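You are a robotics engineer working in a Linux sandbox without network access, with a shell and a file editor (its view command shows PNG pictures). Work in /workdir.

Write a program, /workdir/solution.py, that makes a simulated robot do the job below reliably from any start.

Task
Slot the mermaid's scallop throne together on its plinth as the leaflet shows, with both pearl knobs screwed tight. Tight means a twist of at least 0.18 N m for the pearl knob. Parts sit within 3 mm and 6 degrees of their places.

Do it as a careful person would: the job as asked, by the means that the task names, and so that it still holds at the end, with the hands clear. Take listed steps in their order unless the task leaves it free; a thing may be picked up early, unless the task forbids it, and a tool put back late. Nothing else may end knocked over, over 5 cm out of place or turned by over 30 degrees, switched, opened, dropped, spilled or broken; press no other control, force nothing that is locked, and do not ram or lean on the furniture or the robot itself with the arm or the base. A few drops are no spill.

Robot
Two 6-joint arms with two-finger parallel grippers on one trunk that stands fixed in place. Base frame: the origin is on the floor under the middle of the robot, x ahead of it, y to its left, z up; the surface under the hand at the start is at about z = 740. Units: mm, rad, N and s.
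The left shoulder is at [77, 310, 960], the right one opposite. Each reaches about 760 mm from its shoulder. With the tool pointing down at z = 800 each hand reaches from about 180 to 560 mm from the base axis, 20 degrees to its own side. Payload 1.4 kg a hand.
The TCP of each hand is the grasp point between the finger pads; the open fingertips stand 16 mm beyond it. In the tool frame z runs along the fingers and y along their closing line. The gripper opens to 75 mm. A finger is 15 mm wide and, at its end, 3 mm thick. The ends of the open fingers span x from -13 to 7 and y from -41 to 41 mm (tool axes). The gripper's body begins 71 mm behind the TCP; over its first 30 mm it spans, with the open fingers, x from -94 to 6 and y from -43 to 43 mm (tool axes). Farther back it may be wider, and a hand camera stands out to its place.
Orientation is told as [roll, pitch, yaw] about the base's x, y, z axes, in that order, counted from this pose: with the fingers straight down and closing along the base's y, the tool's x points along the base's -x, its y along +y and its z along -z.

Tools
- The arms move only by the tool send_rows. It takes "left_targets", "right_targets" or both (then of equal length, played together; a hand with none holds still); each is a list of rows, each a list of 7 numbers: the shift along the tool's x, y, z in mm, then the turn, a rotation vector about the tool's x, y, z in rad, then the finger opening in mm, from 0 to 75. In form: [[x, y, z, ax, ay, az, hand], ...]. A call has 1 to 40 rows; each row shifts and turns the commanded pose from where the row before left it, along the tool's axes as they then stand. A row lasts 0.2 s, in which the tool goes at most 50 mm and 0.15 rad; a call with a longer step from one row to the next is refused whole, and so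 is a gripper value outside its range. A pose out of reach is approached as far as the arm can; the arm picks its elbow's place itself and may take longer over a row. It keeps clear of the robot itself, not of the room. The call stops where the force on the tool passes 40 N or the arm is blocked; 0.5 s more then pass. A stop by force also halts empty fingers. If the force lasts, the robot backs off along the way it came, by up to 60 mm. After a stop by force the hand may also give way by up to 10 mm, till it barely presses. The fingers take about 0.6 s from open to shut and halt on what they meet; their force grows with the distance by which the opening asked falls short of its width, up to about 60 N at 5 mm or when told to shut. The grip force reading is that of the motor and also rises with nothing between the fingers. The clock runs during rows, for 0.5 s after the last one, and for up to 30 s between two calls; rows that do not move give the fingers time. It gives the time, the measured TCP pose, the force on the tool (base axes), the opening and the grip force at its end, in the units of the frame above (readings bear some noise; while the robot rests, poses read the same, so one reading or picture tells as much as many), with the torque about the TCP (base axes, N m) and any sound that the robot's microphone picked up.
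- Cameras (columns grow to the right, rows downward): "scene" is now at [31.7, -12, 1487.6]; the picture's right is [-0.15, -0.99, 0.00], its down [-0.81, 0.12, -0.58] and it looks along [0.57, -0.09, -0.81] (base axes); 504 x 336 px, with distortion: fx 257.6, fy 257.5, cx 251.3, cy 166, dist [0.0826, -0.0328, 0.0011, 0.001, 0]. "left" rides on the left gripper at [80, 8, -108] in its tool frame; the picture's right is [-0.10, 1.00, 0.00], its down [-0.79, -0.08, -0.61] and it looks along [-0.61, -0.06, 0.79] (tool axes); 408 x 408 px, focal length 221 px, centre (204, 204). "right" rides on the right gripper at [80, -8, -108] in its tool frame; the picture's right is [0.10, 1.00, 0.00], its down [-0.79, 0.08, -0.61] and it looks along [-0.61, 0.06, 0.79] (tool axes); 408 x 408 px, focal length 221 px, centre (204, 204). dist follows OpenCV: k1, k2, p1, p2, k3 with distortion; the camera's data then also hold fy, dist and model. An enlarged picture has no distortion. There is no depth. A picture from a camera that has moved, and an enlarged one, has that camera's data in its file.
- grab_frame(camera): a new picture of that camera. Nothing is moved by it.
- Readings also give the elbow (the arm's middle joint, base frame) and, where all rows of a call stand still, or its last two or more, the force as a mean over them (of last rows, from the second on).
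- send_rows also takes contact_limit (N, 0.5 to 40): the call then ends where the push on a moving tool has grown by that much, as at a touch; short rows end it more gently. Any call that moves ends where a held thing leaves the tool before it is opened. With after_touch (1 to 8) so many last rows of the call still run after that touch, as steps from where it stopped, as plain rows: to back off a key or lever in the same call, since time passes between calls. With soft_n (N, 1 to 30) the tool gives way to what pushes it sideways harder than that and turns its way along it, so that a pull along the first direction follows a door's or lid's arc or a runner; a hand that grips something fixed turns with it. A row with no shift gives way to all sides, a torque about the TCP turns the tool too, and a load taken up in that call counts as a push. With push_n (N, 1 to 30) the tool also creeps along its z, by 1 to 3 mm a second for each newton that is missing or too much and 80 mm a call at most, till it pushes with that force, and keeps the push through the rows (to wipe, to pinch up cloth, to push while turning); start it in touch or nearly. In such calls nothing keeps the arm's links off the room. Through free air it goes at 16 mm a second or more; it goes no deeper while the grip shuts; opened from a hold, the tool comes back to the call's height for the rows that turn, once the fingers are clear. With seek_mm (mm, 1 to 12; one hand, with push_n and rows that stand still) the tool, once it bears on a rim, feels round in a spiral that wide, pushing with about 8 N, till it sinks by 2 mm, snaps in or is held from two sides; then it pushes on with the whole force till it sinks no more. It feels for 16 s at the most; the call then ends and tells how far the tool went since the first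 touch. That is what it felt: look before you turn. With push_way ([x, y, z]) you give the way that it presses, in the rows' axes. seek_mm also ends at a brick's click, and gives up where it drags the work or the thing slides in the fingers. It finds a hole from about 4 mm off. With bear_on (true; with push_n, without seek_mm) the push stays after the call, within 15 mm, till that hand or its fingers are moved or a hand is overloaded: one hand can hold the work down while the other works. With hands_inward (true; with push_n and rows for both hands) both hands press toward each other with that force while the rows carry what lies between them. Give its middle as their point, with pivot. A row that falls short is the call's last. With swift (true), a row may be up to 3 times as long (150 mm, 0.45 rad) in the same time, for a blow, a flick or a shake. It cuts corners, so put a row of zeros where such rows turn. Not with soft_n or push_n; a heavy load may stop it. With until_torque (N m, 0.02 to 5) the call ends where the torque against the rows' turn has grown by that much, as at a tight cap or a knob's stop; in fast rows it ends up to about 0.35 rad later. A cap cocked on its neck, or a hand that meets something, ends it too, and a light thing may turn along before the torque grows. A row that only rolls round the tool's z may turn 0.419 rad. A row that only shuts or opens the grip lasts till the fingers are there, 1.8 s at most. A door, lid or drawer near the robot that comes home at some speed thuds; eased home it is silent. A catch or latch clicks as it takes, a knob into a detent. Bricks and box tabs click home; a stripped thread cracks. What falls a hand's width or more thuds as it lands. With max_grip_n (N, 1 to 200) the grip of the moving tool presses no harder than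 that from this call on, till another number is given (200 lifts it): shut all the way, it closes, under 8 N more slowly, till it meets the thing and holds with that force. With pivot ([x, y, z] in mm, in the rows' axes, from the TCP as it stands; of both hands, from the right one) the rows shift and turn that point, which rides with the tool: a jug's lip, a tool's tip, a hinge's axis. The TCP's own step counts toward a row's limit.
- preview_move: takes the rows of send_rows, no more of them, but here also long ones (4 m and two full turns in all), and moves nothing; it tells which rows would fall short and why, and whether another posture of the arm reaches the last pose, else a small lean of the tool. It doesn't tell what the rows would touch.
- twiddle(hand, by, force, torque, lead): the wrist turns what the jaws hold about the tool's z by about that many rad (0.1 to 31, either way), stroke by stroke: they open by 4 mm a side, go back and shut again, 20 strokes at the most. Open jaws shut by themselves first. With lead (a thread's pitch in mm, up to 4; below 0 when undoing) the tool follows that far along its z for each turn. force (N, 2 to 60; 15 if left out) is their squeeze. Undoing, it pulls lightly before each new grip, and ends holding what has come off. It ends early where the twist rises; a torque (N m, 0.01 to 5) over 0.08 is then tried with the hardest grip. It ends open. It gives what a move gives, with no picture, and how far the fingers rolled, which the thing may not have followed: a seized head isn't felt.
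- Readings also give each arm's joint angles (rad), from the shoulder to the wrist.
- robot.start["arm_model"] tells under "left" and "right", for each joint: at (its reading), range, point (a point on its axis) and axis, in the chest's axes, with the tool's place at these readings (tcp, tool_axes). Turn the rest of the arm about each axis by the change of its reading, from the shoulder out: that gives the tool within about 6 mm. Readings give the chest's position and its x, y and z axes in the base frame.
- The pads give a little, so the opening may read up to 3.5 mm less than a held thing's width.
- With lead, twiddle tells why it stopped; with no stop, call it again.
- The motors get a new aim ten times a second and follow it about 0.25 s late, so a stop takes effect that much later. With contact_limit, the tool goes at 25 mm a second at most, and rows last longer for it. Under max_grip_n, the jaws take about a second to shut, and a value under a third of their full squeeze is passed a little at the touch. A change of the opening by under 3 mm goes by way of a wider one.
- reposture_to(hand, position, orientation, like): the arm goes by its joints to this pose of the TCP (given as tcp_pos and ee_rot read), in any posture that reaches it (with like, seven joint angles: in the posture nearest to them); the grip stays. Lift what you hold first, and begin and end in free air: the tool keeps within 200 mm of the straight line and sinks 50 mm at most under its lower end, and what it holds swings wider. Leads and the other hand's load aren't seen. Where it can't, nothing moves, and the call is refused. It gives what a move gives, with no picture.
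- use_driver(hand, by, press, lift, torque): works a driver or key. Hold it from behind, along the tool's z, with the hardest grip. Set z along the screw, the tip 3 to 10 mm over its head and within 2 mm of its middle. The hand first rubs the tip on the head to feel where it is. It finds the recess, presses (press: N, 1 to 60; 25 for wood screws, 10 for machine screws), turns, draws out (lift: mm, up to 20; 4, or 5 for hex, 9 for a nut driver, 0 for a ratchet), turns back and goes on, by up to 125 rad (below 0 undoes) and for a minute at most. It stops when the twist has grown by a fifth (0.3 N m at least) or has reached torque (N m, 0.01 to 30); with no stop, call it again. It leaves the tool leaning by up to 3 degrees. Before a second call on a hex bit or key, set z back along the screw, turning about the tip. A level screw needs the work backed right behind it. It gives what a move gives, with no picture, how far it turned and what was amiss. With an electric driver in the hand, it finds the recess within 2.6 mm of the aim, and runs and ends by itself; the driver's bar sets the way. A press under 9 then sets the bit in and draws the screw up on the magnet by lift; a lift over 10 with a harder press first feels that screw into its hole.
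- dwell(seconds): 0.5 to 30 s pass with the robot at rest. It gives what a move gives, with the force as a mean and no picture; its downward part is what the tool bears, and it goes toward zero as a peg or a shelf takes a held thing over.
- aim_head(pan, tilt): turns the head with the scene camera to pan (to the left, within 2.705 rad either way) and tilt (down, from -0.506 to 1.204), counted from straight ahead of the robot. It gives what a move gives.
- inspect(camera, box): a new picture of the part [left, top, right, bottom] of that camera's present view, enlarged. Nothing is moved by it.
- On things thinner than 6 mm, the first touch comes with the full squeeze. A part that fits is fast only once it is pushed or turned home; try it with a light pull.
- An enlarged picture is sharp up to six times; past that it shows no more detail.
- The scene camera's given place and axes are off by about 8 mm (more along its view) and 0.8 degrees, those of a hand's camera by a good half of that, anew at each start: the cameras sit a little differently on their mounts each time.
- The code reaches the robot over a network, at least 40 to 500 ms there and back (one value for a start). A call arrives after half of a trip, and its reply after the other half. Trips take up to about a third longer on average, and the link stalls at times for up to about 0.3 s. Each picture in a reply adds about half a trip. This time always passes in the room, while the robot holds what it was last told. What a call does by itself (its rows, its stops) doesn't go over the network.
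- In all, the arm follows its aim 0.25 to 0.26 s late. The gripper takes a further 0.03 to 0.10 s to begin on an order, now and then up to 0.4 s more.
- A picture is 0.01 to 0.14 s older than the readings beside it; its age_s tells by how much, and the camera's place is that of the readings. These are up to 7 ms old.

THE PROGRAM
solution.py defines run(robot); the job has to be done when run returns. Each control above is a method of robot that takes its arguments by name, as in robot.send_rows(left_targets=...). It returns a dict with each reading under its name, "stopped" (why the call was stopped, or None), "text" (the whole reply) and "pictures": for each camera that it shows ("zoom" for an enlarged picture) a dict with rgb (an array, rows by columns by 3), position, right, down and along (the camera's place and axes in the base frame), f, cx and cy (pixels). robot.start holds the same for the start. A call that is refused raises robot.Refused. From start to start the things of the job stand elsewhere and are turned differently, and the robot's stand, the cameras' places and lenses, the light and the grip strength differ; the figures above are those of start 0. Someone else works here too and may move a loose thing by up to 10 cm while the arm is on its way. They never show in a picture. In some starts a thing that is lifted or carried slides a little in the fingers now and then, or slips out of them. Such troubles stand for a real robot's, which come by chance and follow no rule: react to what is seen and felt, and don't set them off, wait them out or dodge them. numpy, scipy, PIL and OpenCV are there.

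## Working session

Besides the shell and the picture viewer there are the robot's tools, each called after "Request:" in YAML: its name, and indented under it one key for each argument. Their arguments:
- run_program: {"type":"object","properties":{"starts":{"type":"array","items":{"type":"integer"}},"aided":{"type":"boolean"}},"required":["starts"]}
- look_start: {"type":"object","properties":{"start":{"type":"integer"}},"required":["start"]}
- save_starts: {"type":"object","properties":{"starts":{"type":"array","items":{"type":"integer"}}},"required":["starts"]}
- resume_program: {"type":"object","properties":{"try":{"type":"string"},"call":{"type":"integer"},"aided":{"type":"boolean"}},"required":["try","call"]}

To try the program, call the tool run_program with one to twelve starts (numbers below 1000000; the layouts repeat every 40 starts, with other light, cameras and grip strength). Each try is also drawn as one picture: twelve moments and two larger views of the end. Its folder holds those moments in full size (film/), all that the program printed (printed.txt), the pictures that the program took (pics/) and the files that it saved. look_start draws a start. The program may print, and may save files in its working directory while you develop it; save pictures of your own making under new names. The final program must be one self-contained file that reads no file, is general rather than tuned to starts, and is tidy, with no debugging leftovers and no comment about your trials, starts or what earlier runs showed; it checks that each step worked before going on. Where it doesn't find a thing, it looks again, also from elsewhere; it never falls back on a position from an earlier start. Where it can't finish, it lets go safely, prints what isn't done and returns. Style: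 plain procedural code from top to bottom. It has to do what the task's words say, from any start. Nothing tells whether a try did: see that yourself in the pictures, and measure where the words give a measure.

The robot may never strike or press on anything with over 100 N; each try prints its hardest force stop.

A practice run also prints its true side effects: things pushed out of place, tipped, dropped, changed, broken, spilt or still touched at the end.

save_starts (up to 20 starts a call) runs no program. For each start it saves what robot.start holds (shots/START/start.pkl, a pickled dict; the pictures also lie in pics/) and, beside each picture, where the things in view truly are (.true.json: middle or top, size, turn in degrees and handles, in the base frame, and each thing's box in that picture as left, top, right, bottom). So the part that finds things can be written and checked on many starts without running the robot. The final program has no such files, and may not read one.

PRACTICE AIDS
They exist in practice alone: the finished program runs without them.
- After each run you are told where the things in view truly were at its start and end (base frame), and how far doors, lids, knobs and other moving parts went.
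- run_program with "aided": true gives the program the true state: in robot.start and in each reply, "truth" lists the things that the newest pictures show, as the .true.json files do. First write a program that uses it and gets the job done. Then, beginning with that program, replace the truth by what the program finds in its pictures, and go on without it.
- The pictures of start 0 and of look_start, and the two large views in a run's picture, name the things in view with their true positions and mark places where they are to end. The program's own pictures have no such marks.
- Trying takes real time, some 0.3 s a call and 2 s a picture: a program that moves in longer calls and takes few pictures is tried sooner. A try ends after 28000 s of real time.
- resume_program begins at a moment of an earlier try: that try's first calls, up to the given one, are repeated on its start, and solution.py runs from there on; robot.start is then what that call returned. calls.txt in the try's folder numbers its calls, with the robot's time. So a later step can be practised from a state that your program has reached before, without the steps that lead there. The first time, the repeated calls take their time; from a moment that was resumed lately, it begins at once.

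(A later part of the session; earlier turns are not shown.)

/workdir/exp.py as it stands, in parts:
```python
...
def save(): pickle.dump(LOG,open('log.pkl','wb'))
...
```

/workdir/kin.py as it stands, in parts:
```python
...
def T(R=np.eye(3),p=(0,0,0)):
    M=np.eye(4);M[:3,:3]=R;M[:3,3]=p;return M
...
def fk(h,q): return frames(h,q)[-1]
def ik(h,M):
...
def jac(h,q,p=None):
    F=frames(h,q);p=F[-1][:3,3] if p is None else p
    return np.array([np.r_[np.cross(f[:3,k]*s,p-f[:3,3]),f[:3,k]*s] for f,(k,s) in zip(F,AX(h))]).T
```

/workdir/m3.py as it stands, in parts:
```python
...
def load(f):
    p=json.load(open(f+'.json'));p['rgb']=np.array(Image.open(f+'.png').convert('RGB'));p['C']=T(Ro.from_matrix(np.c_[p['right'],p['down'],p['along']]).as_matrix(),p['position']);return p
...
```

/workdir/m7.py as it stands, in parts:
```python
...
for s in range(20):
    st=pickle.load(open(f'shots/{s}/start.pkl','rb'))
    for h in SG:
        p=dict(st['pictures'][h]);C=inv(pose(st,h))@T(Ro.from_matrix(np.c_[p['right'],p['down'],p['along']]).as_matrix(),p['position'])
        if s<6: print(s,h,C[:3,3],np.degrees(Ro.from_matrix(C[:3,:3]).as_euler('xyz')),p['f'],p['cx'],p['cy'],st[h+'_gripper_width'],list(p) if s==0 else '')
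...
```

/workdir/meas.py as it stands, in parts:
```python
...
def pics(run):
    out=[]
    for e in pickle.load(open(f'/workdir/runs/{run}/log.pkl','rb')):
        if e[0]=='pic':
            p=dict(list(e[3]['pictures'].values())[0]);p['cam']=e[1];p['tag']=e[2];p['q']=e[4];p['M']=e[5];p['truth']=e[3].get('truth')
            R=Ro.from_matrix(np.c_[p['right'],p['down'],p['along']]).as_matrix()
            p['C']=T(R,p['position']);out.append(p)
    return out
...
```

View /workdir/v/a.png

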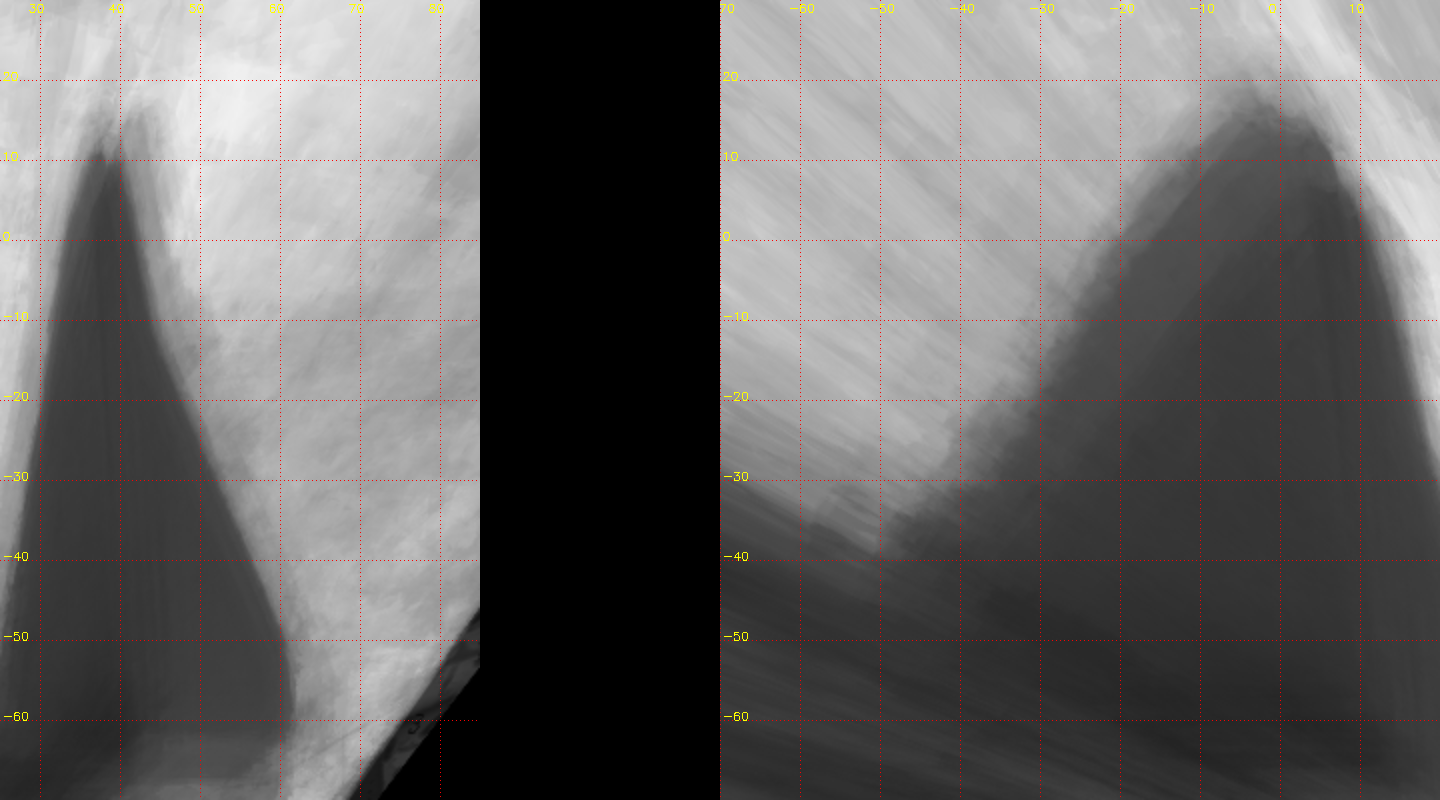

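```bash
mkdir -p /workdir/src; cd /workdir
cat > src/a_geometry.py <<'EOF'
"""Builds the scallop throne: panels, rails, seat, knobs, ribs and cushion, in the leaflet's order."""
import cv2
import numpy as np
from numpy.lib.stride_tricks import sliding_window_view
from scipy.spatial import ConvexHull
from scipy.spatial.transform import Rotation


# ---------------------------------------------------------------- poses (4 x 4, mm)

def frame(x=0., y=0., z=0., roll=0., pitch=0., yaw=0.):
    """The pose at a place, turned by degrees about x, then y, then z."""
    a, b, c = np.radians((roll, pitch, yaw))
    sa, ca, sb, cb, sc, cc = np.sin(a), np.cos(a), np.sin(b), np.cos(b), np.sin(c), np.cos(c)
    return np.array([[cc * cb, cc * sb * sa - sc * ca, cc * sb * ca + sc * sa, x],
                     [sc * cb, sc * sb * sa + cc * ca, sc * sb * ca - cc * sa, y],
                     [-sb, cb * sa, cb * ca, z],
                     [0, 0, 0, 1]])


def inv(pose):
    back = np.eye(4)
    back[:3, :3] = pose[:3, :3].T
    back[:3, 3] = -pose[:3, 3] @ pose[:3, :3]
    return back


def from_step(step):
    """The pose for a shift and a rotation vector."""
    pose = frame(*step[:3])
    pose[:3, :3] = Rotation.from_rotvec(step[3:]).as_matrix()
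    return pose


def to_step(pose):
    return np.r_[pose[:3, 3], Rotation.from_matrix(pose[:3, :3]).as_rotvec()]


def carry(pose, points):
    return np.asarray(points, float) @ pose[:3, :3].T + pose[:3, 3]


def heading(pose):
    return np.degrees(np.arctan2(pose[1, 0], pose[0, 0]))


def gap(a, b):
    """The distance (mm) and the angle (degrees) between two poses."""
    step = to_step(inv(a) @ b)
    return np.linalg.norm(step[:3]), np.degrees(np.linalg.norm(step[3:]))


def wrap(degrees):
    return (degrees + 180) % 360 - 180

EOF
cat > src/b_shapes.py <<'EOF'

# ---------------------------------------------------------------- shapes of the things
# A shape holds convex solids, which block sight and motion, and points along its edges. An edge point is a row of
# place, direction, the normals of its two faces and its kind.

CREASE, RIM, OUTLINE = 0, 1, 2


def edge(a, b, first, second, kind=CREASE, step=4.):
    a, b = np.array(a, float), np.array(b, float)
    length = np.linalg.norm(b - a)
    count = max(1, round(length / step))
    along = (np.arange(count) + 1) / (count + 1)
    return np.c_[a + along[:, None] * (b - a), np.tile(np.r_[(b - a) / length, first, second, kind], (count, 1))]


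def ring(x, y, radius, sides=16):
    return [(x + radius * np.cos(a), y + radius * np.sin(a)) for a in np.arange(sides) * 2 * np.pi / sides]


def oblong(x, y, length, width):
    return [(x + i * length / 2, y + j * width / 2) for i, j in ((-1, -1), (1, -1), (1, 1), (-1, 1))]


def layers(outline, *heights):
    return np.array([(x, y, z) for z in heights for x, y in outline], float)


def rim(outline, z, step=2.5):
    """The edges round a hole, which is darker than the face that it is in."""
    points = layers(outline, z)
    return np.vstack([edge(a, b, (0, 0, 1), (0, 0, 1), RIM, step) for a, b in zip(points, np.roll(points, -1, 0))])


def prism(outline, low, high, step=4.):
    """The edges of an anticlockwise outline raised from low to high."""
    points = layers(outline, 0)
    sides = np.roll(points, -1, 0) - points
    normals = np.cross(sides, (0, 0, 1)) / np.linalg.norm(sides, axis=1)[:, None]
    rows = []
    for point, side, normal, before in zip(points, sides, normals, np.roll(normals, 1, 0)):
        for z, face in ((low, -1), (high, 1)):
            rows.append(edge(point + (0, 0, z), point + side + (0, 0, z), (0, 0, face), normal, CREASE, step))
        rows.append(edge(point + (0, 0, low), point + (0, 0, high), before, normal,
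                         CREASE if before @ normal < .8 else OUTLINE, step))
    return np.vstack(rows)


def rounded(points, step=3.):
    """The edges of a smooth convex solid, which show only where they are its outline."""
    hull = ConvexHull(points)
    normals = hull.equations[:, :3]
    return np.vstack([edge(*hull.points[np.intersect1d(hull.simplices[i], hull.simplices[j])], normals[i], normals[j],
                           OUTLINE, step)
                      for i, near in enumerate(hull.neighbors) for j in near
                      if i < j and normals[i] @ normals[j] < .9999])


def shape(edges, solids):
    return dict(edges=np.vstack(edges), solids=[np.array(solid, float) for solid in solids],
                planes=[np.unique(ConvexHull(solid).equations.round(5), axis=0) for solid in solids])


def moved_edges(pose, edges):
    turned = (edges[:, 3:12].reshape(-1, 3) @ pose[:3, :3].T).reshape(-1, 9)
    return np.c_[carry(pose, edges[:, :3]), turned, edges[:, 12]]


def moved_planes(pose, planes):
    return planes @ inv(pose)


def plate(outline, pieces, step=3.):
    """A 6 mm plate that stands in its x-z plane."""
    upright = frame(roll=90)
    return shape([moved_edges(upright, prism(outline, -3, 3, step))],
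                 [carry(upright, layers(piece, -3, 3)) for piece in pieces])


def notched_plate(length, height, notch, top):
    """A plate with two notches, 15 mm deep, in its top or bottom; its origin is the middle of its foot."""
    stops = (length / 2, notch + 3.4, notch - 3.4, 3.4 - notch, -3.4 - notch, -length / 2)
    levels = (0, 0, 15, 15, 0, 0, 15, 15, 0, 0)
    outline = [(-length / 2, 0), (length / 2, 0)] + [(x, height - z) for x, z in zip(np.repeat(stops, 2)[1:-1], levels)]
    pieces = [oblong(0, height / 2 - 7.5, length, height - 15)]
    pieces += [oblong((a + b) / 2, height / 2, a - b, height) for a, b in zip(stops[::2], stops[1::2])]
    if top:
        return plate(outline, pieces)
    return plate([(-x, height - z) for x, z in outline], [[(-x, height - z) for x, z in piece] for piece in pieces])


def rib_plate(x, z, half, cap, lean):
    """A rib that leans to +x, given by its head; its origin is the middle of its shoulder."""
    head = carry(frame(x, z, yaw=-lean), [(half * np.cos(a), cap * np.sin(a), 0) for a in np.linspace(0, np.pi, 9)])
    blade = [(9.35, 0), *head[:, :2], (-9.35, 0)]
    return plate([(-6, 0), (-6, -TENON), (6, -TENON), (6, 0)] + blade, [blade, oblong(0, -TENON / 2 + 1, 12, TENON + 2)], 2.)


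def board(length, width, height, holes):
    outline = oblong(0, 0, length, width)
    return [prism(outline, 0, height, 6.)] + [rim(hole, height) for hole in holes], [layers(outline, 0, height)]


TABLE = 740.
TENON = 16.
POSTS = ((-68, -35), (68, -35))
POST_TOP = 97.
HEADS = dict(purple=(32.9, 39.9, 10.4, 12.7, 42), orange=(35.7, 64.1, 14.7, 13.2, 28),
             yellow=(23.9, 84.6, 18.8, 13.5, 15), pink=(0, 93.2, 20.6, 13.9, 0))
ROWS = (-63, -21, 21, 63)


def make_shapes():
    shapes = {colour: rib_plate(*head) for colour, head in HEADS.items()}
    shapes['panel'] = notched_plate(90, 70, 28, True)
    shapes['rail'] = notched_plate(116, 30, 45, False)
    edges, solids = board(190, 150, 20, [oblong(x, 0, 6.8, 90.8) for x in (-45, 45)])
    shapes['plinth'] = shape(edges + [prism(ring(*post, 2.9), 20, POST_TOP - 1) for post in POSTS],
                             solids + [layers(ring(*post, 2.9, 8), 20, POST_TOP) for post in POSTS])
    edges, solids = board(170, 110, 7, [ring(*post, 3.7) for post in POSTS])
    comb = oblong(0, 40, 156, 22)
    shapes['seat'] = shape(edges + [prism(comb, 7, 23, 6.)] + [rim(oblong(21 * k, 40, 12.8, 6.8), 23) for k in range(-3, 4)],
                           solids + [layers(comb, 6, 23)])
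    shapes['rib rack'] = shape(*board(200, 160, 22, [oblong(x, y, 12.8, 7.1) for x in (-75, 25) for y in ROWS]))
    shapes['plate rack'] = shape(*board(140, 160, 18, [oblong(0, y, 120, 7) for y in ROWS]))
    return shapes


SHAPES = make_shapes()

EOF
cat > src/c_vision.py <<'EOF'

# ---------------------------------------------------------------- matching shapes to pictures
# A view is a picture with its camera's pose and lens. Blockers are the planes of solids that may hide an edge.

def make_view(rgb, pose, focal, cx, cy):
    image = cv2.GaussianBlur(rgb.astype(np.float32), (0, 0), .7)
    return dict(image=image * (130 / max(40., np.percentile(image, 75))), pose=pose, focal=focal,
                centre=np.array([cx, cy]) - .5)


def project(view, points):
    local = carry(inv(view['pose']), points)
    return local[:, :2] / np.maximum(local[:, 2:], 1.) * view['focal'] + view['centre'], local


def hidden(points, eye, blockers):
    """Tells for each point whether a solid lies between it and the eye."""
    blockers = [planes for planes in blockers if (planes @ np.r_[eye, 1]).max() > 0]
    if not blockers or not len(points):
        return np.zeros(len(points), bool)
    planes, starts = np.vstack(blockers), np.cumsum([0] + [len(planes) for planes in blockers[:-1]])
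    height = points @ planes[:, :3].T + planes[:, 3] + .4
    rise = (eye - points) @ planes[:, :3].T
    cross = -height / np.where(abs(rise) < 1e-9, 1e-9, rise)
    enter = np.maximum.reduceat(np.where(rise < 0, cross, 0), starts, 1)
    leave = np.minimum.reduceat(np.where(rise >= 0, cross, 1), starts, 1)
    return (enter.clip(0) < leave.clip(None, 1)).any(1)


def seen_edges(view, form, pose, blockers):
    """The edge points of a shape at a pose that the view can show."""
    eye = carry(inv(pose), view['pose'][:3, 3])
    edges = form['edges']
    sight = eye - edges[:, :3]
    first, second = (sight * edges[:, 6:9]).sum(1) > 0, (sight * edges[:, 9:12]).sum(1) > 0
    edges = edges[np.where(edges[:, 12] == OUTLINE, first ^ second, first | second)]
    edges = edges[~hidden(edges[:, :3], eye, form['planes'])]
    return edges[~hidden(carry(pose, edges[:, :3]), view['pose'][:3, 3], blockers)]


def edge_pixels(view, edges, pose):
    """Each edge point's pixel, its normal in the picture, its place before the camera, and whether it's in the frame."""
    pixels, local = project(view, carry(pose, edges[:, :3]))
    along = project(view, carry(pose, edges[:, :3] + .01 * edges[:, 3:6]))[0] - pixels
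    normals = along[:, ::-1] * (1, -1) / (np.linalg.norm(along, axis=1)[:, None] + 1e-12)
    inside = (pixels > 3).all(1) & (pixels < np.array(view['image'].shape[1::-1]) - 4).all(1) & (local[:, 2] > 20)
    return pixels, normals, local, inside


def edge_offsets(view, pixels, normals, kinds, reach):
    """How far along each normal the picture has a step of colour; infinite where it has none."""
    steps = np.arange(-reach - 1.5, reach + 1.51, .5)
    profile = 0
    for aside in (-1.5, 0, 1.5):
        at = (pixels + aside * normals[:, ::-1] * (1, -1))[:, None] + steps[:, None] * normals[:, None]
        profile = profile + cv2.remap(view['image'], at.astype(np.float32), None, cv2.INTER_LINEAR,
                                      borderMode=cv2.BORDER_REPLICATE) / 3
    change = profile[:, 2:] - profile[:, :-2]
    strength = np.where((kinds == RIM)[:, None] & (change.sum(2) > 0), 0, np.linalg.norm(change, axis=2))
    before, middle, after, steps = strength[:, :-2], strength[:, 1:-1], strength[:, 2:], steps[2:-2]
    merit = np.where((middle >= before) & (middle >= after) & (middle > 3),
                     np.sqrt(middle) * np.exp(-(steps / reach) ** 2), 0)
    best = np.arange(len(pixels)), merit.argmax(1)
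    before, middle, after = before[best], middle[best], after[best]
    offsets = steps[best[1]] + .25 * (before - after) / np.minimum(before - 2 * middle + after, -1e-6)
    return np.where(merit[best] > 0, offsets, np.inf)


def refine(views, edge_sets, pose, guess, spread, reaches=(4, 3, 2, 2, 1.5)):
    """Draws a pose onto the edges in the views, within spread (mm and degrees, own axes) of the guess.

    Returns the pose, the share of its edge points that each view bears out, and its remaining spread.
    """
    stiffness = 1 / (np.array(spread, float) * np.r_[1, 1, 1, np.radians((1, 1, 1))] + 1e-6) ** 2
    for reach in reaches:
        slopes, misses, scales, shares = [np.zeros((0, 6))], [[]], [[]], []
        for view, edges in zip(views, edge_sets):
            pixels, normals, local, inside = edge_pixels(view, edges, pose)
            if inside.sum() < 3:
                shares.append(0.)
                continue
            edges, pixels, normals, local = edges[inside], pixels[inside], normals[inside], local[inside]
            grain = max(1., view['focal'] / 600) ** .5
            miss = edge_offsets(view, pixels, normals, edges[:, 12], reach * grain)
            shares.append(np.exp(-(miss / grain) ** 2).mean())
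            slope = np.c_[normals, -(normals * local[:, :2]).sum(1) / local[:, 2]] * (view['focal'] / local[:, 2:])
            slope = slope @ view['pose'][:3, :3].T @ pose[:3, :3]
            found = np.isfinite(miss)
            slopes.append(np.c_[slope, np.cross(edges[:, :3], slope)][found])
            misses.append(miss[found])
            scales.append(np.full(found.sum(), reach * grain / 4))
        slopes, misses, scales = np.vstack(slopes), np.concatenate(misses), np.concatenate(scales)
        drift, step = to_step(inv(guess) @ pose), np.zeros(6)
        for widen in (3, 2, 1, 1):
            weights = .25 / (scales ** 2 + ((misses - slopes @ step) / widen) ** 2)
            normal = slopes.T @ (slopes * weights[:, None]) + np.diag(stiffness)
            step = np.linalg.solve(normal, slopes.T @ (weights * misses) - stiffness * drift)
        pose = pose @ from_step(step)
    return pose, np.array(shares), np.sqrt(np.diag(np.linalg.inv(normal))) * np.r_[1, 1, 1, np.degrees((1, 1, 1))]


def direction_maps(view, blur):
    """For twelve directions, how clearly each pixel lies near an edge that faces that way."""
    image = cv2.GaussianBlur(view['image'], (0, 0), .7)
    gx, gy = cv2.Sobel(image, -1, 1, 0) / 8, cv2.Sobel(image, -1, 0, 1) / 8
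    xx, xy, yy = (gx * gx).sum(2), (gx * gy).sum(2), (gy * gy).sum(2)
    size = np.sqrt(xx + yy)
    maps = np.array([((xx * np.cos(a) ** 2 + xy * np.sin(2 * a) + yy * np.sin(a) ** 2) / (size ** 2 + 1e-6)) ** 6
                     * size / (size + 4) for a in np.arange(12) * np.pi / 12], np.float32)
    return np.array([cv2.GaussianBlur(layer, (0, 0), blur) for layer in maps - maps.mean(0)])


def sweep(view, trials, reach, stride, count):
    """Slides each trial (edge points, pose) over the picture by up to reach pixels; returns the best poses."""
    half = int(np.ceil(reach / stride))
    margin = 2 * half * stride
    maps = np.pad(direction_maps(view, max(1., .7 * stride)), ((0, 0), (margin, margin), (margin, margin)))
    windows = sliding_window_view(maps, (margin + 1, margin + 1), (1, 2))[..., ::stride, ::stride]
    peaks = []
    for edges, pose in trials:
        edges = edges[::len(edges) // 300 + 1]
        pixels, normals, local, _ = edge_pixels(view, edges, pose)
        corners = np.round(pixels).astype(int) + half * stride
        near = (corners >= 0).all(1) & (corners < windows.shape[2:0:-1]).all(1)
        if near.sum() < 5:
            continue
        ways = np.round(np.arctan2(normals[near, 1], normals[near, 0]) * 12 / np.pi).astype(int) % 12
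        votes = windows[ways, corners[near, 1], corners[near, 0]].sum(0) / len(edges)
        rows, columns = np.nonzero(votes == cv2.dilate(votes, np.ones((5, 5))))
        for k in np.argsort(-votes[rows, columns])[:count]:
            shift = np.array([columns[k] - half, rows[k] - half, 0]) * stride * np.median(local[near, 2]) / view['focal']
            peaks.append((votes[rows[k], columns[k]], frame(*view['pose'][:3, :3] @ shift) @ pose))
    best = []
    for _, pose in sorted(peaks, key=lambda peak: -peak[0]):
        if len(best) < count and all(np.any(np.array(gap(pose, other)) > (3, 3)) for other in best):
            best.append(pose)
    return best


def locate(views, form, guess, spread, blockers, reach=0., turns=(0,), depths=(0,)):
    """The pose of a shape near a guess, as refine gives it; the first view is searched reach mm round."""
    edge_sets = [seen_edges(view, form, guess, blocking) for view, blocking in zip(views, blockers)]
    starts = [guess]
    if reach and len(edge_sets[0]):
        view = views[0]
        middle = carry(guess, edge_sets[0][:, :3].mean(0))
        sight = middle - view['pose'][:3, 3]
        distance = np.linalg.norm(sight)
        sight /= distance
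        trials = [(edge_sets[0], frame(*middle) @ from_step(np.r_[sight * depth, sight * np.radians(turn)])
                   @ frame(*-middle) @ guess) for turn in turns for depth in depths]
        pixels = reach * view['focal'] / distance
        starts += sweep(view, trials, pixels, int(pixels // 25) + 1, 4)
    fits = [refine(views, edge_sets, start, guess, spread) for start in starts]
    return max(fits, key=lambda fit: fit[1] @ [len(edges) for edges in edge_sets])

EOF
cat > dev.py <<'EOF'
"""dev helper: load src pieces into one namespace"""
import glob,pickle,os
os.environ.setdefault('OMP_NUM_THREADS','1')
_src=''.join(open(f).read() for f in sorted(glob.glob('/workdir/src/[a-y]_*.py')))
exec(compile(_src,'/workdir/_all.py','exec'),globals())
open('/workdir/_all.py','w').write(_src)
from PIL import Image
np.set_printoptions(precision=2,suppress=True,linewidth=200)
def show(ims,out='/workdir/v/a.png',cols=None,width=1600):
    cols=cols or int(np.ceil(np.sqrt(len(ims)*1.4)));cols=min(cols,len(ims))
    h=max(i.shape[0] for i in ims);w=max(i.shape[1] for i in ims);M=np.zeros((h*((len(ims)-1)//cols+1),w*cols,3),np.uint8)
    for k,i in enumerate(ims): M[k//cols*h:,k%cols*w:][:i.shape[0],:i.shape[1]]=i
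    if M.shape[1]>width: M=cv2.resize(M,None,fx=width/M.shape[1],fy=width/M.shape[1],interpolation=cv2.INTER_AREA)
    Image.fromarray(M).save(out)
def draw(view,items,k=1.5,text=''):
    im=cv2.resize((view['image']*1.3).clip(0,255).astype(np.uint8),None,fx=k,fy=k,interpolation=cv2.INTER_CUBIC)
    for j,(edges,pose) in enumerate(items):
        if len(edges)==0: continue
        u,_,_,ok=edge_pixels(view,edges,pose)
        for x,y in ((u[ok]+.5)*k).astype(int): im[y,x]=im[y,x-1]=[(255,0,0),(0,255,0),(0,255,255),(255,255,0)][j%4]
    cv2.putText(im,text,(3,14),0,.5,(255,255,0))
    return im
def pose_of(p):
    M=frame(*p['position']);M[:3,:3]=Rotation.from_matrix(np.c_[p['right'],p['down'],p['along']]).as_matrix();return M
def view_of(p): return make_view(p['rgb'],pose_of(p),p['f'],p['cx'],p['cy'])
def deg6(M):
    s=to_step(M);s[3:]=np.degrees(s[3:]);return s
EOF
cat > m8.py <<'EOF'
from dev import *
import kin
OUT=[(38.2,14.5),(39.3,12.5),(40.5,8),(42.5,0),(44,-7),(45.5,-13),(48,-20),(52,-30),(56,-40),(60,-50)]
INN=[(-3,15.5),(-10,11),(-20,1),(-30,-12),(-40,-26)]
OUT=np.array(OUT,float);INN=np.array(INN,float)
def model(w=37.5):
    E=[]
    for s in(-1,1):
        P=[(x,s*w,z) for x,z in INN[::-1]]+[(6,s*(y-37.5+w),z) for y,z in OUT]
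        for a,b in zip(P,P[1:]):
            if s<0:a,b=b,a
            E.append(edge(a,b,(1,0,0),(1,0,0),RIM,2.))
    return np.vstack(E)
V=[]
for s in range(20):
    st=pickle.load(open(f'shots/{s}/start.pkl','rb'))
    for h in('left','right'):
        p=st['pictures'][h];g=1 if h=='right' else -1
        V.append(make_view(p['rgb'],frame(79.6,-7.9*g,-107.9,-37.75,0,90-5.6*g),p['f'],p['cx'],p['cy']))
form=dict(edges=model(),planes=[])
ims=[];X=[]
for v in V:
    x,sh,sp=locate([v],form,np.eye(4),(8,8,8,.5,.5,.5),[[]],12,(0,),(-12,-6,0,6,12))
    X.append(x);ims.append(draw(v,[(form['edges'],x)],1.5,'%.2f'%sh[0])[220:500,40:580])
show(ims[:16],cols=4)
pickle.dump((V,X),open('/tmp/f.pkl','wb'))
EOF
time python3 m8.py
```

```text
real	0m8.397s
user	0m6.934s
sys	0m1.168s
```

View /workdir/v/a.png

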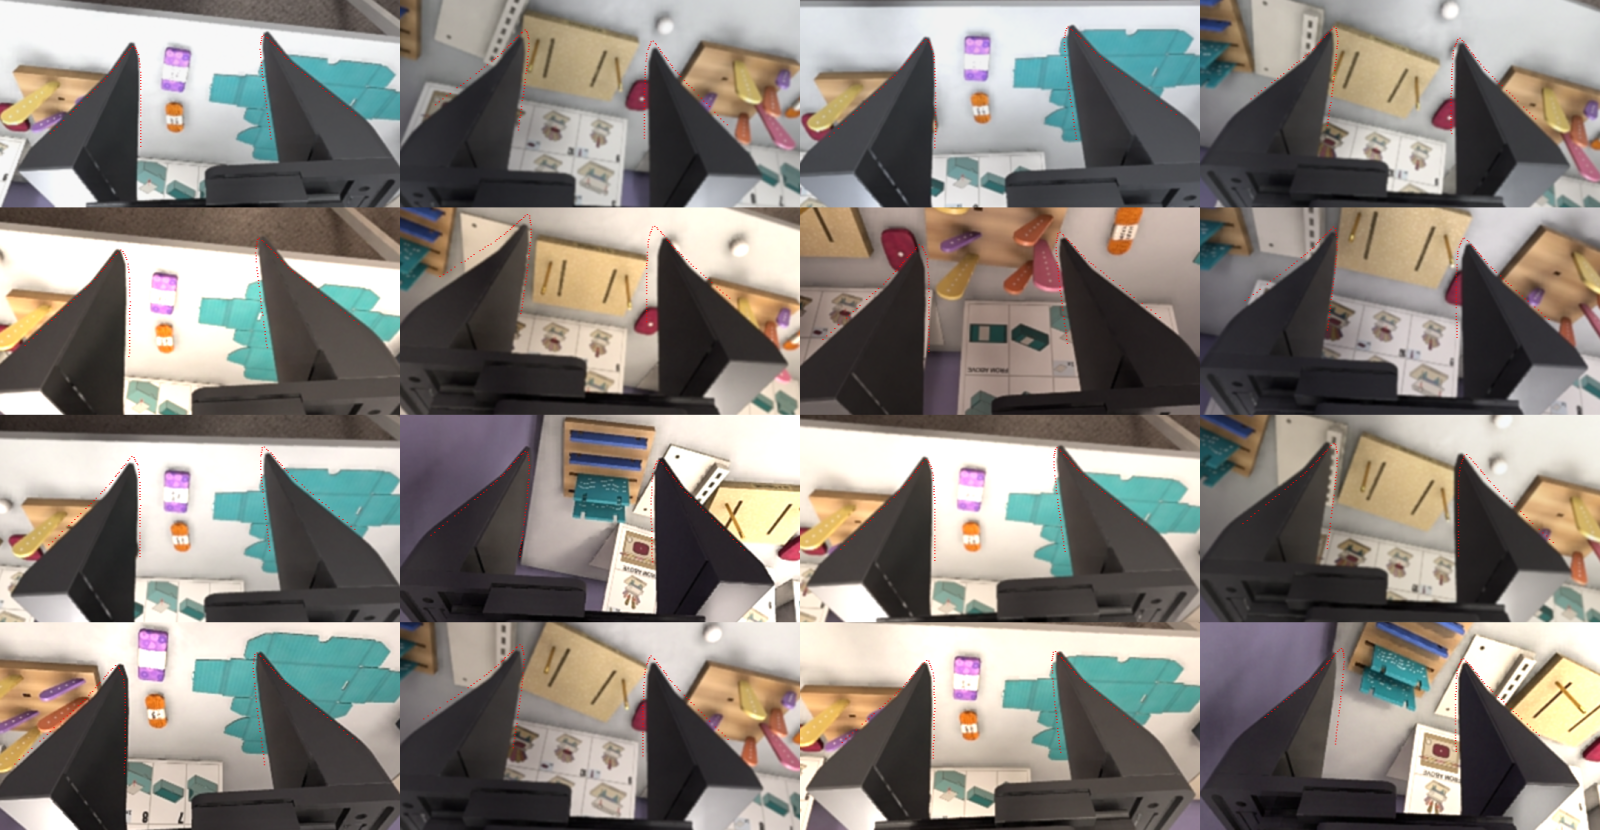

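```bash
cd /workdir; cat > m8.py <<'EOF'
from dev import *
from scipy.optimize import least_squares
P=np.array([(-45,40,-30),(-30,39,-14),(-18,38,0),(-8,37.5,12),(-2,37.5,16),(4,39.3,14.5),(6,40.5,8),(6,42.5,0),(6,45,-12),(6,48,-20),(6,53,-33),(6,60,-50)],float)
def model(P):
    E=[]
    for s in(-1,1):
        Q=P*(1,s,1)
        for k,(a,b) in enumerate(zip(Q,Q[1:])):
            if s>0:a,b=b,a
            E.append(edge(a,b,(1,0,0),(1,0,0),RIM,np.linalg.norm(a-b)/(3 if k in(3,4) else 5)))
    return np.vstack(E)
V=[]
for s in range(20):
    st=pickle.load(open(f'shots/{s}/start.pkl','rb'))
    for h in('left','right'):
        p=st['pictures'][h];g=1 if h=='right' else -1
        V.append(make_view(p['rgb'],frame(79.6,-7.9*g,-107.9,-37.75,0,90-5.6*g),p['f'],p['cx'],p['cy']))
SP=(8,8,8,.5,.5,.5)
for it in range(6):
    form=dict(edges=model(P),planes=[])
    R=[locate([v],form,np.eye(4),SP,[[]],12,(0,),(-12,-6,0,6,12)) for v in V];X=[r[0] for r in R]
    D=np.array([deg6(x) for x in X]);print(np.mean([r[1] for r in R]),np.min([r[1] for r in R]),D.mean(0),D.std(0),D[::2].mean(0),D[1::2].mean(0))
    obs=[]
    for v,x in zip(V,X):
        u,n,_,_=edge_pixels(v,form['edges'],x);t=edge_offsets(v,u,n,form['edges'][:,12],4);ok=np.isfinite(t);obs.append((ok,u[ok]+t[ok,None]*n[ok],n[ok]))
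    m=D.mean(0)*(1,0,1,0,1,0);M=from_step(np.r_[m[:3],np.radians(m[3:])])
    def res(p):
        E=model(P+p.reshape(-1,3))[:,:3]
        return np.concatenate([((project(v,carry(x,E[ok]))[0]-u)*n).sum(1) for v,x,(ok,u,n) in zip(V,X,obs)]+[p*np.tile((.5,.5,.5),len(P))])
    P=P+least_squares(res,np.zeros(P.size),loss='soft_l1',f_scale=.5).x.reshape(-1,3)
    P=np.vstack([carry(M,P)])
print(P.round(1).tolist())
form=dict(edges=model(P),planes=[])
ims=[]
for v in V:
    x,sh,sp=locate([v],form,np.eye(4),SP,[[]],12,(0,),(-12,-6,0,6,12));print(deg6(x),sh,sp)
    ims.append(draw(v,[(form['edges'],x)],3,'%.2f'%sh[0])[460:900,200:1060])
show(ims[:12],cols=3)
EOF
time python3 m8.py
```

```text
0.7289264618436577 0.6845335922042356 [ 0.39 -1.02  1.8   0.03  0.25 -0.01] [3.07 2.26 4.33 0.22 0.14 0.13] [ 0.46 -1.39  1.02  0.1   0.28  0.  ] [ 0.32 -0.65  2.58 -0.05  0.23 -0.02]
0.9572648570727615 0.9000213205096534 [ 0.03 -1.04  0.03  0.02  0.07 -0.04] [3.1  2.24 4.31 0.24 0.23 0.16] [ 0.12 -1.41 -0.82  0.07  0.08 -0.06] [-0.06 -0.66  0.88 -0.03  0.07 -0.02]
0.9605396536316697 0.8994888444032385 [-0.02 -1.03 -0.03  0.02 -0.04 -0.04] [3.1  2.24 4.31 0.24 0.23 0.17] [ 0.07 -1.41 -0.88  0.07 -0.04 -0.06] [-0.1  -0.66  0.82 -0.02 -0.04 -0.01]
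0.9624688940367724 0.8890762595144648 [-0.01 -1.03 -0.08  0.03 -0.06 -0.03] [3.1  2.24 4.31 0.24 0.23 0.17] [ 0.07 -1.4  -0.93  0.07 -0.07 -0.05] [-0.1  -0.66  0.77 -0.01 -0.06 -0.  ]
0.9661382727744201 0.8947527814323069 [ 0.   -1.03 -0.05  0.03 -0.02 -0.02] [3.1  2.24 4.31 0.24 0.22 0.17] [ 0.09 -1.4  -0.91  0.07 -0.03 -0.05] [-0.08 -0.66  0.81 -0.01 -0.02 -0.  ]
0.9668229793801955 0.8977347283307534 [ 0.01 -1.03 -0.04  0.03 -0.01 -0.02] [3.1  2.24 4.31 0.24 0.22 0.18] [ 0.09 -1.39 -0.9   0.07 -0.02 -0.04] [-0.07 -0.66  0.82 -0.01  0.   -0.  ]
[[-43.3, 39.3, -29.5], [-29.4, 38.6, -12.8], [-17.3, 37.8, 0.7], [-5.2, 37.8, 14.5], [1.7, 37.7, 14.4], [5.5, 38.4, 15.8], [6.0, 40.6, 14.1], [5.7, 43.0, 1.8], [5.9, 45.3, -11.7], [6.3, 47.3, -17.7], [6.3, 53.2, -31.5], [6.5, 60.0, -48.4]]
[-1.59  0.96 -0.35 -0.3   0.28  0.14] [0.98] [0.14 0.13 0.29 0.2  0.2  0.27]
[-4.72 -4.81 -1.93  0.01  0.07 -0.23] [0.98] [0.15 0.13 0.28 0.19 0.21 0.27]
[ 6.57  1.52 -7.01 -0.3  -0.2   0.11] [0.96] [0.12 0.14 0.26 0.21 0.18 0.26]
[-3.04 -0.36  1.97 -0.21  0.25  0.04] [0.98] [0.15 0.13 0.3  0.2  0.2  0.27]
[ 5.07 -3.2  -8.36  0.14  0.03 -0.14] [0.98] [0.13 0.13 0.26 0.2  0.18 0.26]
[ 7.6  -1.91 -1.08 -0.08  0.13  0.28] [0.97] [0.13 0.14 0.28 0.22 0.18 0.27]
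[  5.48  -3.15 -10.96   0.42  -0.03  -0.24] [0.97] [0.12 0.13 0.26 0.19 0.18 0.27]
[2.44 2.17 0.88 0.08 0.14 0.09] [0.95] [0.14 0.14 0.31 0.21 0.19 0.28]
[-2.88  0.73 -4.33 -0.43 -0.44  0.38] [0.97] [0.14 0.13 0.28 0.19 0.19 0.26]
[-1.76 -1.19  0.11 -0.05 -0.06  0.01] [0.91] [0.15 0.14 0.33 0.21 0.2  0.29]
[-0.3  -2.61 -0.95  0.17  0.15  0.  ] [0.98] [0.14 0.13 0.29 0.2  0.2  0.27]
[-0.34 -1.43  2.38  0.15 -0.45  0.08] [0.95] [0.15 0.14 0.31 0.21 0.2  0.27]
[ 2.23 -3.63 -4.1   0.16  0.04 -0.  ] [0.98] [0.13 0.13 0.27 0.2  0.19 0.27]
[-0.01 -6.64 -0.56  0.04 -0.28  0.19] [0.96] [0.14 0.14 0.29 0.21 0.19 0.27]
[ 0.06 -3.02  0.37  0.07  0.19  0.17] [0.97] [0.14 0.13 0.29 0.21 0.2  0.27]
[-1.31  1.44  1.97  0.31  0.14 -0.35] [0.98] [0.15 0.13 0.3  0.2  0.2  0.27]
[-3.35 -0.13  6.24 -0.03  0.03 -0.09] [0.99] [0.15 0.14 0.32 0.21 0.2  0.27]
[ 4.99  0.47 -7.1  -0.26  0.11 -0.01] [0.97] [0.13 0.14 0.27 0.2  0.18 0.26]
[ 2.83 -3.5  -2.17  0.33 -0.22 -0.35] [0.97] [0.13 0.13 0.29 0.21 0.19 0.26]
[ 2.06  1.68 -1.47 -0.23  0.2  -0.09] [0.97] [0.14 0.14 0.29 0.2  0.19 0.27]
[ 0.85 -5.04 -1.24 -0.18  0.05  0.06] [0.98] [0.14 0.13 0.29 0.2  0.2  0.27]
[ 1.79 -3.72  0.68  0.03  0.04 -0.11] [0.9] [0.14 0.15 0.31 0.22 0.21 0.31]
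[-0.16 -1.51  2.71  0.06 -0.03 -0.14] [0.94] [0.15 0.14 0.32 0.21 0.2  0.28]
[-3.85  1.33  3.88 -0.02 -0.19 -0.03] [0.93] [0.16 0.15 0.34 0.21 0.2  0.28]
[-2.85 -1.15  6.87  0.13 -0.31 -0.2 ] [0.97] [0.16 0.14 0.32 0.21 0.21 0.28]
[ 0.21 -4.13  4.42 -0.36  0.09  0.37] [0.98] [0.14 0.14 0.31 0.22 0.2  0.28]
[ 0.81 -1.57  0.94  0.33  0.06 -0.16] [0.99] [0.14 0.13 0.29 0.2  0.19 0.26]
[ 1.97 -1.17 -0.6  -0.13  0.25  0.12] [0.95] [0.14 0.14 0.3  0.21 0.2  0.28]
[-3.3   0.59  3.59  0.25  0.01  0.15] [0.98] [0.15 0.14 0.31 0.21 0.21 0.28]
[-4.46  2.31  3.76  0.55 -0.07 -0.24] [0.97] [0.16 0.13 0.32 0.2  0.21 0.28]
[ 1.54 -2.37 -5.78  0.16  0.12 -0.19] [0.98] [0.13 0.13 0.27 0.19 0.19 0.27]
[-0.46 -0.22 -6.41  0.25  0.1  -0.28] [0.98] [0.14 0.13 0.27 0.19 0.19 0.27]
[ 1.16 -0.91 -0.57  0.02  0.69 -0.02] [0.95] [0.15 0.14 0.31 0.2  0.2  0.28]
[ 1.92  1.58 -1.64  0.22 -0.07 -0.04] [0.99] [0.13 0.13 0.28 0.2  0.19 0.26]
[-1.23 -0.08  0.92  0.39  0.02 -0.34] [0.96] [0.15 0.14 0.3  0.21 0.2  0.28]
[-2.2   0.51  6.3   0.05  0.17 -0.  ] [0.98] [0.15 0.14 0.31 0.21 0.2  0.27]
[-4.85 -2.24  3.89 -0.22 -0.33  0.02] [0.98] [0.15 0.14 0.32 0.2  0.21 0.28]
[-1.56  0.95  9.7  -0.54 -0.2   0.22] [0.98] [0.15 0.14 0.33 0.22 0.2  0.28]
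[-4.24  2.64  2.23  0.2  -0.43 -0.03] [0.97] [0.15 0.14 0.3  0.21 0.21 0.28]
[-0.71 -0.16  1.25  0.04 -0.08  0.01] [0.98] [0.14 0.13 0.29 0.2  0.2  0.26]
real	0m58.372s
user	0m51.612s
sys	0m6.201s
```

View /workdir/v/a.png

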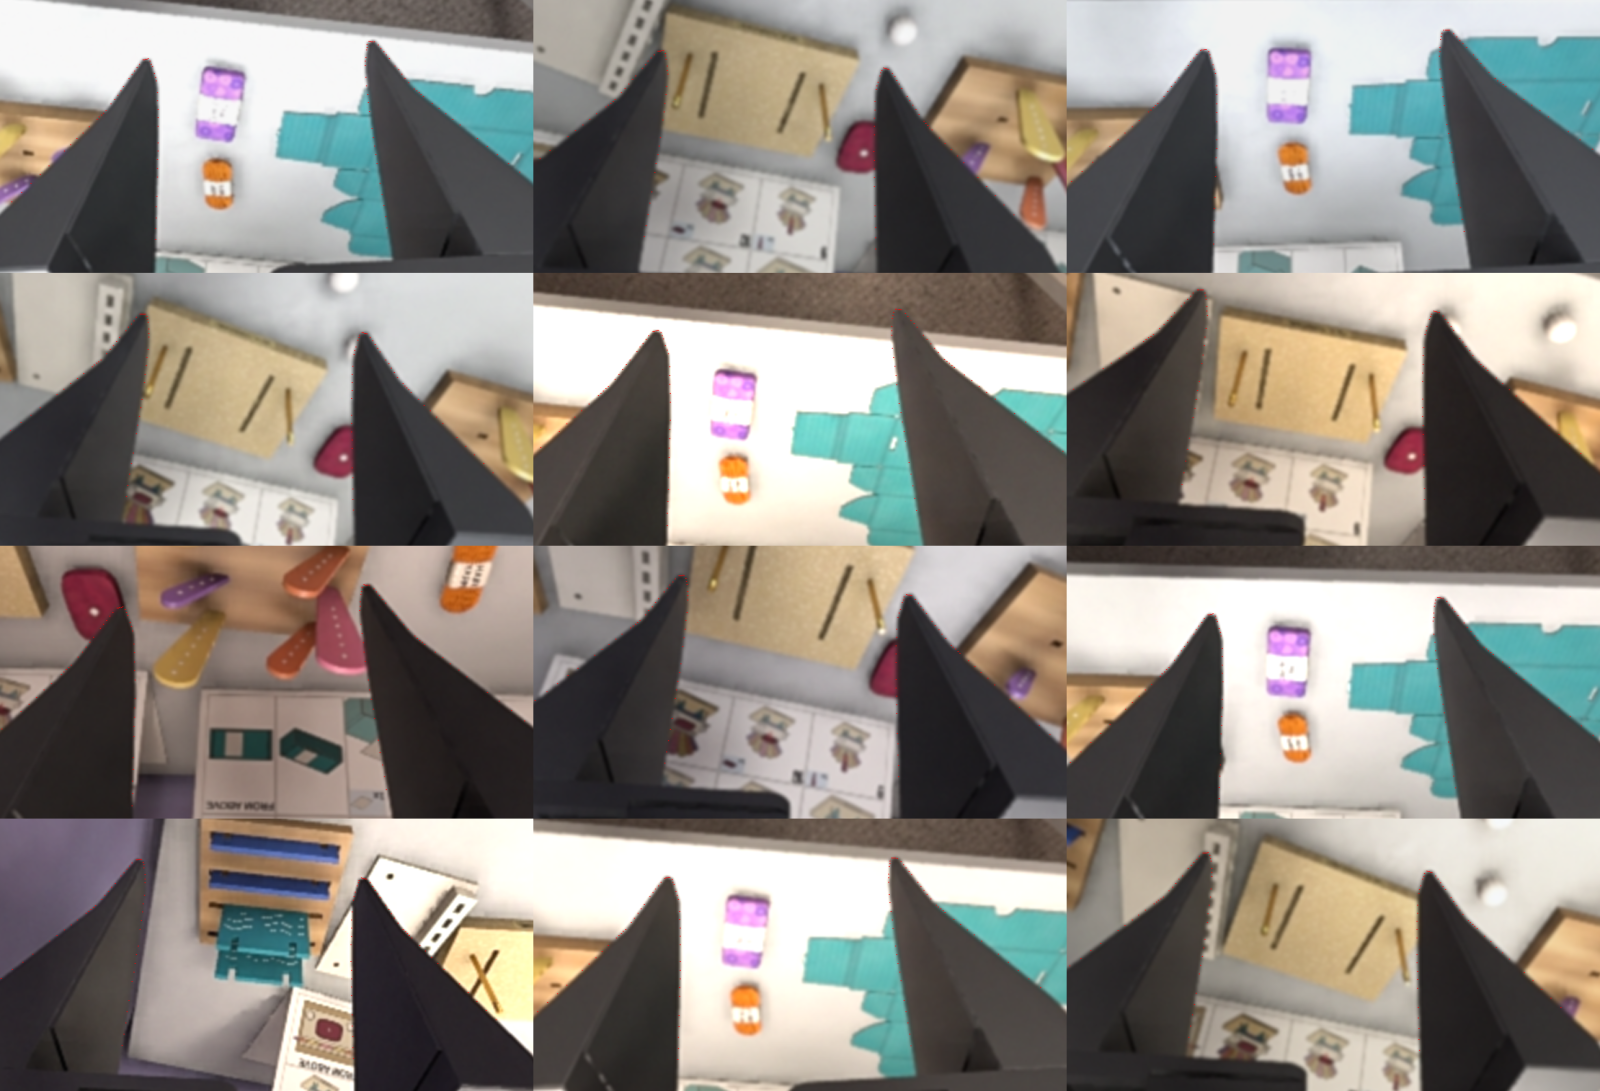

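```bash
cd /workdir; cat > /tmp/t.py <<'EOF'
import sys;sys.path.append('/workdir')
from meas import *
for run in('005_start0','008_start17'):
  for p in pics(run):
    if p['cam']!='scene' and p['f']<230:
        h=p['cam'];C=inv(p['M'][h])@p['C'];print(h,C[:3,3],np.degrees(Ro.from_matrix(C[:3,:3]).as_euler('xyz')),p['position'],p['right'],(fk(h,p['q'][h])-p['M'][h])[:3,3])
KP=np.array([80,80,80,10,10,10.])
n=0
for e in pickle.load(open('runs/008_start17/log.pkl','rb')):
    if e[0]=='move':
        _,h,M,r=e;q=ik(h,pose(r,h))[0];qc=ik(h,M)[0];J=jac(h,q)
        tau=J.T@np.r_[np.array(r[h+'_wrist_force'])/1000,r[h+'_moment']]
        print(((qc-q)*1000).round(1),(-tau/KP*1000).round(1),r[h+'_moment']);n+=1
        if n>25:break
print(r['text'])
EOF
python3 /tmp/t.py
```

```text
right [  78.98   -6.94 -107.7 ] [-37.77   0.11  84.34] [ 414.6 -239.3  985.3] [ 0.06  1.   -0.03] [ 0.5  -0.29  0.06]
right [  79.47   -7.26 -108.2 ] [-37.51  -0.1   84.36] [ 416.9 -116.8  984.9] [ 0.1   0.99 -0.02] [-0.05 -0.43 -0.7 ]
right [  79.42   -7.04 -108.26] [-37.73   0.07  84.42] [ 418.2 -115.3  964.3] [ 0.11  0.99 -0.01] [-0.31  0.3   0.11]
right [  78.6    -7.98 -107.73] [-37.72  -0.01  84.39] [ 489.1 -224.1  982.7] [-0.99  0.11 -0.  ] [-0.18  0.17 -0.02]
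right [  78.78   -8.15 -107.89] [-37.85   0.01  84.4 ] [ 402.4 -332.6  919. ] [-0.94  0.35 -0.01] [-0.31  0.66 -0.63]
right [  79.24   -7.12 -108.  ] [-37.78   0.13  84.43] [ 374.8 -235.2  934.2] [0.34 0.94 0.  ] [-0.08 -0.28 -0.49]
right [  79.28   -7.15 -107.97] [-37.69   0.03  84.39] [ 321.5 -410.2  956.6] [ 0.25  0.97 -0.  ] [ 0.14 -0.07 -0.2 ]
left [  80.31    8.81 -107.82] [-37.88   0.05  95.58] [ 301.9  239.2 1057.8] [0.25 0.97 0.  ] [-0.28 -0.15  0.05]
left [  80.3     8.83 -107.98] [-37.73   0.07  95.57] [ 373.8  222.6 1022.8] [0.25 0.97 0.01] [ 0.13 -0.07 -0.17]
left [  79.93    8.6  -107.49] [-37.73  -0.02  95.59] [ 458.   403.  1042.8] [ 0.97 -0.25 -0.  ] [-0.   -0.17 -0.02]
left [  79.5     8.42 -107.64] [-37.67  -0.01  95.61] [ 356.8  292.7 1034.8] [ 0.97 -0.25 -0.  ] [-0.09 -0.2  -0.22]
left [  79.18    8.32 -107.09] [-37.65  -0.04  95.63] [ 412.7  373.8 1017.5] [ 0.97 -0.26  0.  ] [-0.08  0.03 -0.33]
left [  79.98    8.06 -107.72] [-37.69  -0.02  95.57] [371.8 385.3 990.6] [ 0.97 -0.25  0.  ] [-0.41  0.14  0.2 ]
right [  80.45   -8.28 -107.92] [-37.81   0.01  84.44] [ 402.9 -487.2  996.4] [-0.95  0.32 -0.  ] [-0.03 -0.04 -0.03]
right [  80.36   -7.99 -107.76] [-37.77   0.11  84.48] [ 327.  -454.3  958.4] [-0.95  0.32  0.01] [ 0.05 -0.23  0.43]
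right [  80.     -8.56 -107.54] [-37.66  -0.09  84.42] [ 115.5 -120.3  942.3] [-0.1  1.  -0. ] [-0.24  0.04 -0.17]
left [  79.43    8.59 -107.45] [-37.65  -0.04  95.57] [334.8 265.  887.8] [ 1.   -0.05  0.07] [-0.13 -0.22  0.11]
[-9.   4.7 -3.2 -0.7 -9.2 -8. ] [ -2.8  -5.4 -14.2 -57.5  17.   -7.4] [-0.04, 0.05, 0.01]
[ 1.   5.6 -5.5 -3.3  1.7 -0.9] [-5.3  1.6  9.8 60.3  7.  10.8] [0.06, 0.08, 0.02]
[ 0.   4.   8.  -5.   0.8  0.2] [-1.2  6.3  4.  -5.8 -4.7 -1.7] [0.03, 0.07, 0.02]
[  1.5   1.8   8.8 -12.6  -0.2  -0.4] [  1.3   1.8  -1.6 -22.1  -3.3  -0.7] [-0.04, 0.03, -0.03]
[ 0.1 -7.6 -6.1  4.7 -1.   0.2] [ -0.2  -6.1  -7.  -20.6  13.2  -7.7] [-0.03, -0.01, 0.04]
[ 0.9  0.6 -2.3  2.5  3.5  6.1] [  1.1  -5.8 -11.6 -58.8   4.3  -5.9] [-0.02, 0.0, -0.02]
[ -1.7   2.9   0.8  -0.5 -12.1   3.8] [  3.1   8.    8.6  18.5  -1.6 -11.7] [0.01, 0.05, 0.0]
[ 4.9  0.8 -0.8  1.6  8.4  0.1] [ -3.6  -6.8 -12.1 -55.3  23.4  -6.9] [-0.05, 0.0, -0.04]
[ -6.8  -2.3  13.2 -15.2   1.4  -8.6] [-1.4 16.3 22.1 66.6  0.1  7.2] [-0.08, 0.04, 0.02]
[-5.1 -1.4  0.6 -6.2  0.  -8.9] [ 0.6 -4.3 -2.8  1.8  1.5 -2.5] [0.03, 0.02, 0.03]
[-1.1 -0.1 -2.   4.9  0.  -0.9] [  1.9  -3.6  -9.6 -38.6   3.3  -5.6] [-0.11, -0.08, -0.01]
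[-2.5 -3.8  2.5 -4.  -3.7 -2.4] [  1.1  -3.6  -8.5 -34.3  10.1 -11.9] [-0.05, -0.01, 0.05]
[-5.1 -1.9  7.8 -4.6 -2.5 -2. ] [  1.6   5.7   3.  -16.  -16.   -2.2] [0.03, 0.03, 0.01]
[-1.5  0.8  1.   1.7 -2.1 -1.4] [  2.    2.6   3.3   6.8 -13.7   2.3] [0.01, 0.01, 0.0]
[  0.8  -6.3 -11.5  12.2  -1.5   0.9] [ 3.  -7.3 -7.9 -1.7 -3.7 -4. ] [0.0, -0.06, 0.03]
[ 1.   7.1 -7.7 10.5 -0.2  3.2] [   5.8   -4.7  -16.8 -111.7  -10.6   -9.1] [0.01, 0.04, -0.02]
[ -1.4   3.5   4.5  -3.4 -13.    5.5] [ 1.9  5.7  6.3 14.  -4.1 -6.5] [0.04, 0.02, 0.01]
[ 3.1  2.2 -0.1  0.9  7.  -0.7] [  3.7  -3.9  -7.7 -34.7  -3.6  -8.9] [-0.06, -0.03, 0.05]
[ 2.1  8.3 -3.6  1.9  3.   2.3] [  5.1   3.5   3.9   7.5 -22.8   5.7] [0.02, 0.02, 0.0]
[ 1.4  6.9 -6.5  0.6  3.5  1.6] [  1.1  -0.2  -2.2 -16.3  -5.8   0.1] [0.02, 0.0, -0.01]
[ -0.    8.5 -23.2  15.    2.8   2.2] [  3.2  -8.2 -11.4 -34.1  -1.3  -2.9] [-0.07, -0.04, -0.01]
[ -7.5   6.1   7.8 -11.8  -5.   -2.4] [-1.4  7.3 14.6 57.5 -7.9 14. ] [0.0, 0.08, -0.02]
[-0.1  1.7  9.  -5.6 -4.9  2. ] [-2.1  0.3  0.9 -0.6  6.5 -1.7] [0.03, 0.07, 0.03]
[-1.7 -0.   8.5 -8.4 -6.   0.4] [  3.7   2.2  -2.9 -31.  -16.6  -1.5] [-0.02, 0.02, -0.04]
[-4.  -5.5 -6.8  5.4 -4.1 -1. ] [ 0.1  1.6  8.2 54.1 -5.2  5.2] [0.01, -0.04, 0.04]
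[ -0.2   7.7 -11.   10.4   2.7   0.9] [   0.1   -4.7  -17.5 -114.     4.6  -13.8] [0.03, -0.03, -0.02]
time_s: 57.6
left_tcp_pos: [329.6, 59.7, 959.8]
left_ee_rot: [0.003, -0.007, -1.572]
left_wrist_force: [-3.6, 3.3, -1.1]
left_moment: [0.03, -0.03, -0.02]
left_gripper_width: 5.1
left_gripper_force: 52.9
left_joint angles: [0.81, 0.464, 0.0, 1.332, 1.34, 1.569, -0.761]
left_elbow: [154.6, 201.9, 1194.6]
right_tcp_pos: [259.5, -379.6, 950.2]
right_ee_rot: [-0.007, 0.002, -0.002]
right_wrist_force: [-0.4, 0.6, 0.1]
right_moment: [-0.02, 0.01, 0.03]
right_gripper_width: 74.8
right_gripper_force: 0.0
right_joint angles: [-0.311, -0.052, 0.0, 1.995, 1.199, 1.58, -0.309]
right_elbow: [69.2, -301.4, 1223.0]
left joints allow a turn about the tool's z of: [1.222, -2.967]
chest position: [-0.3, -0.1, 959.9]
chest axes: [[1.0, 0.0, 0.0], [0.0, 1.0, 0.0], [0.0, 0.0, 1.0]]
head pan, tilt: [0.0, 1.052]
```

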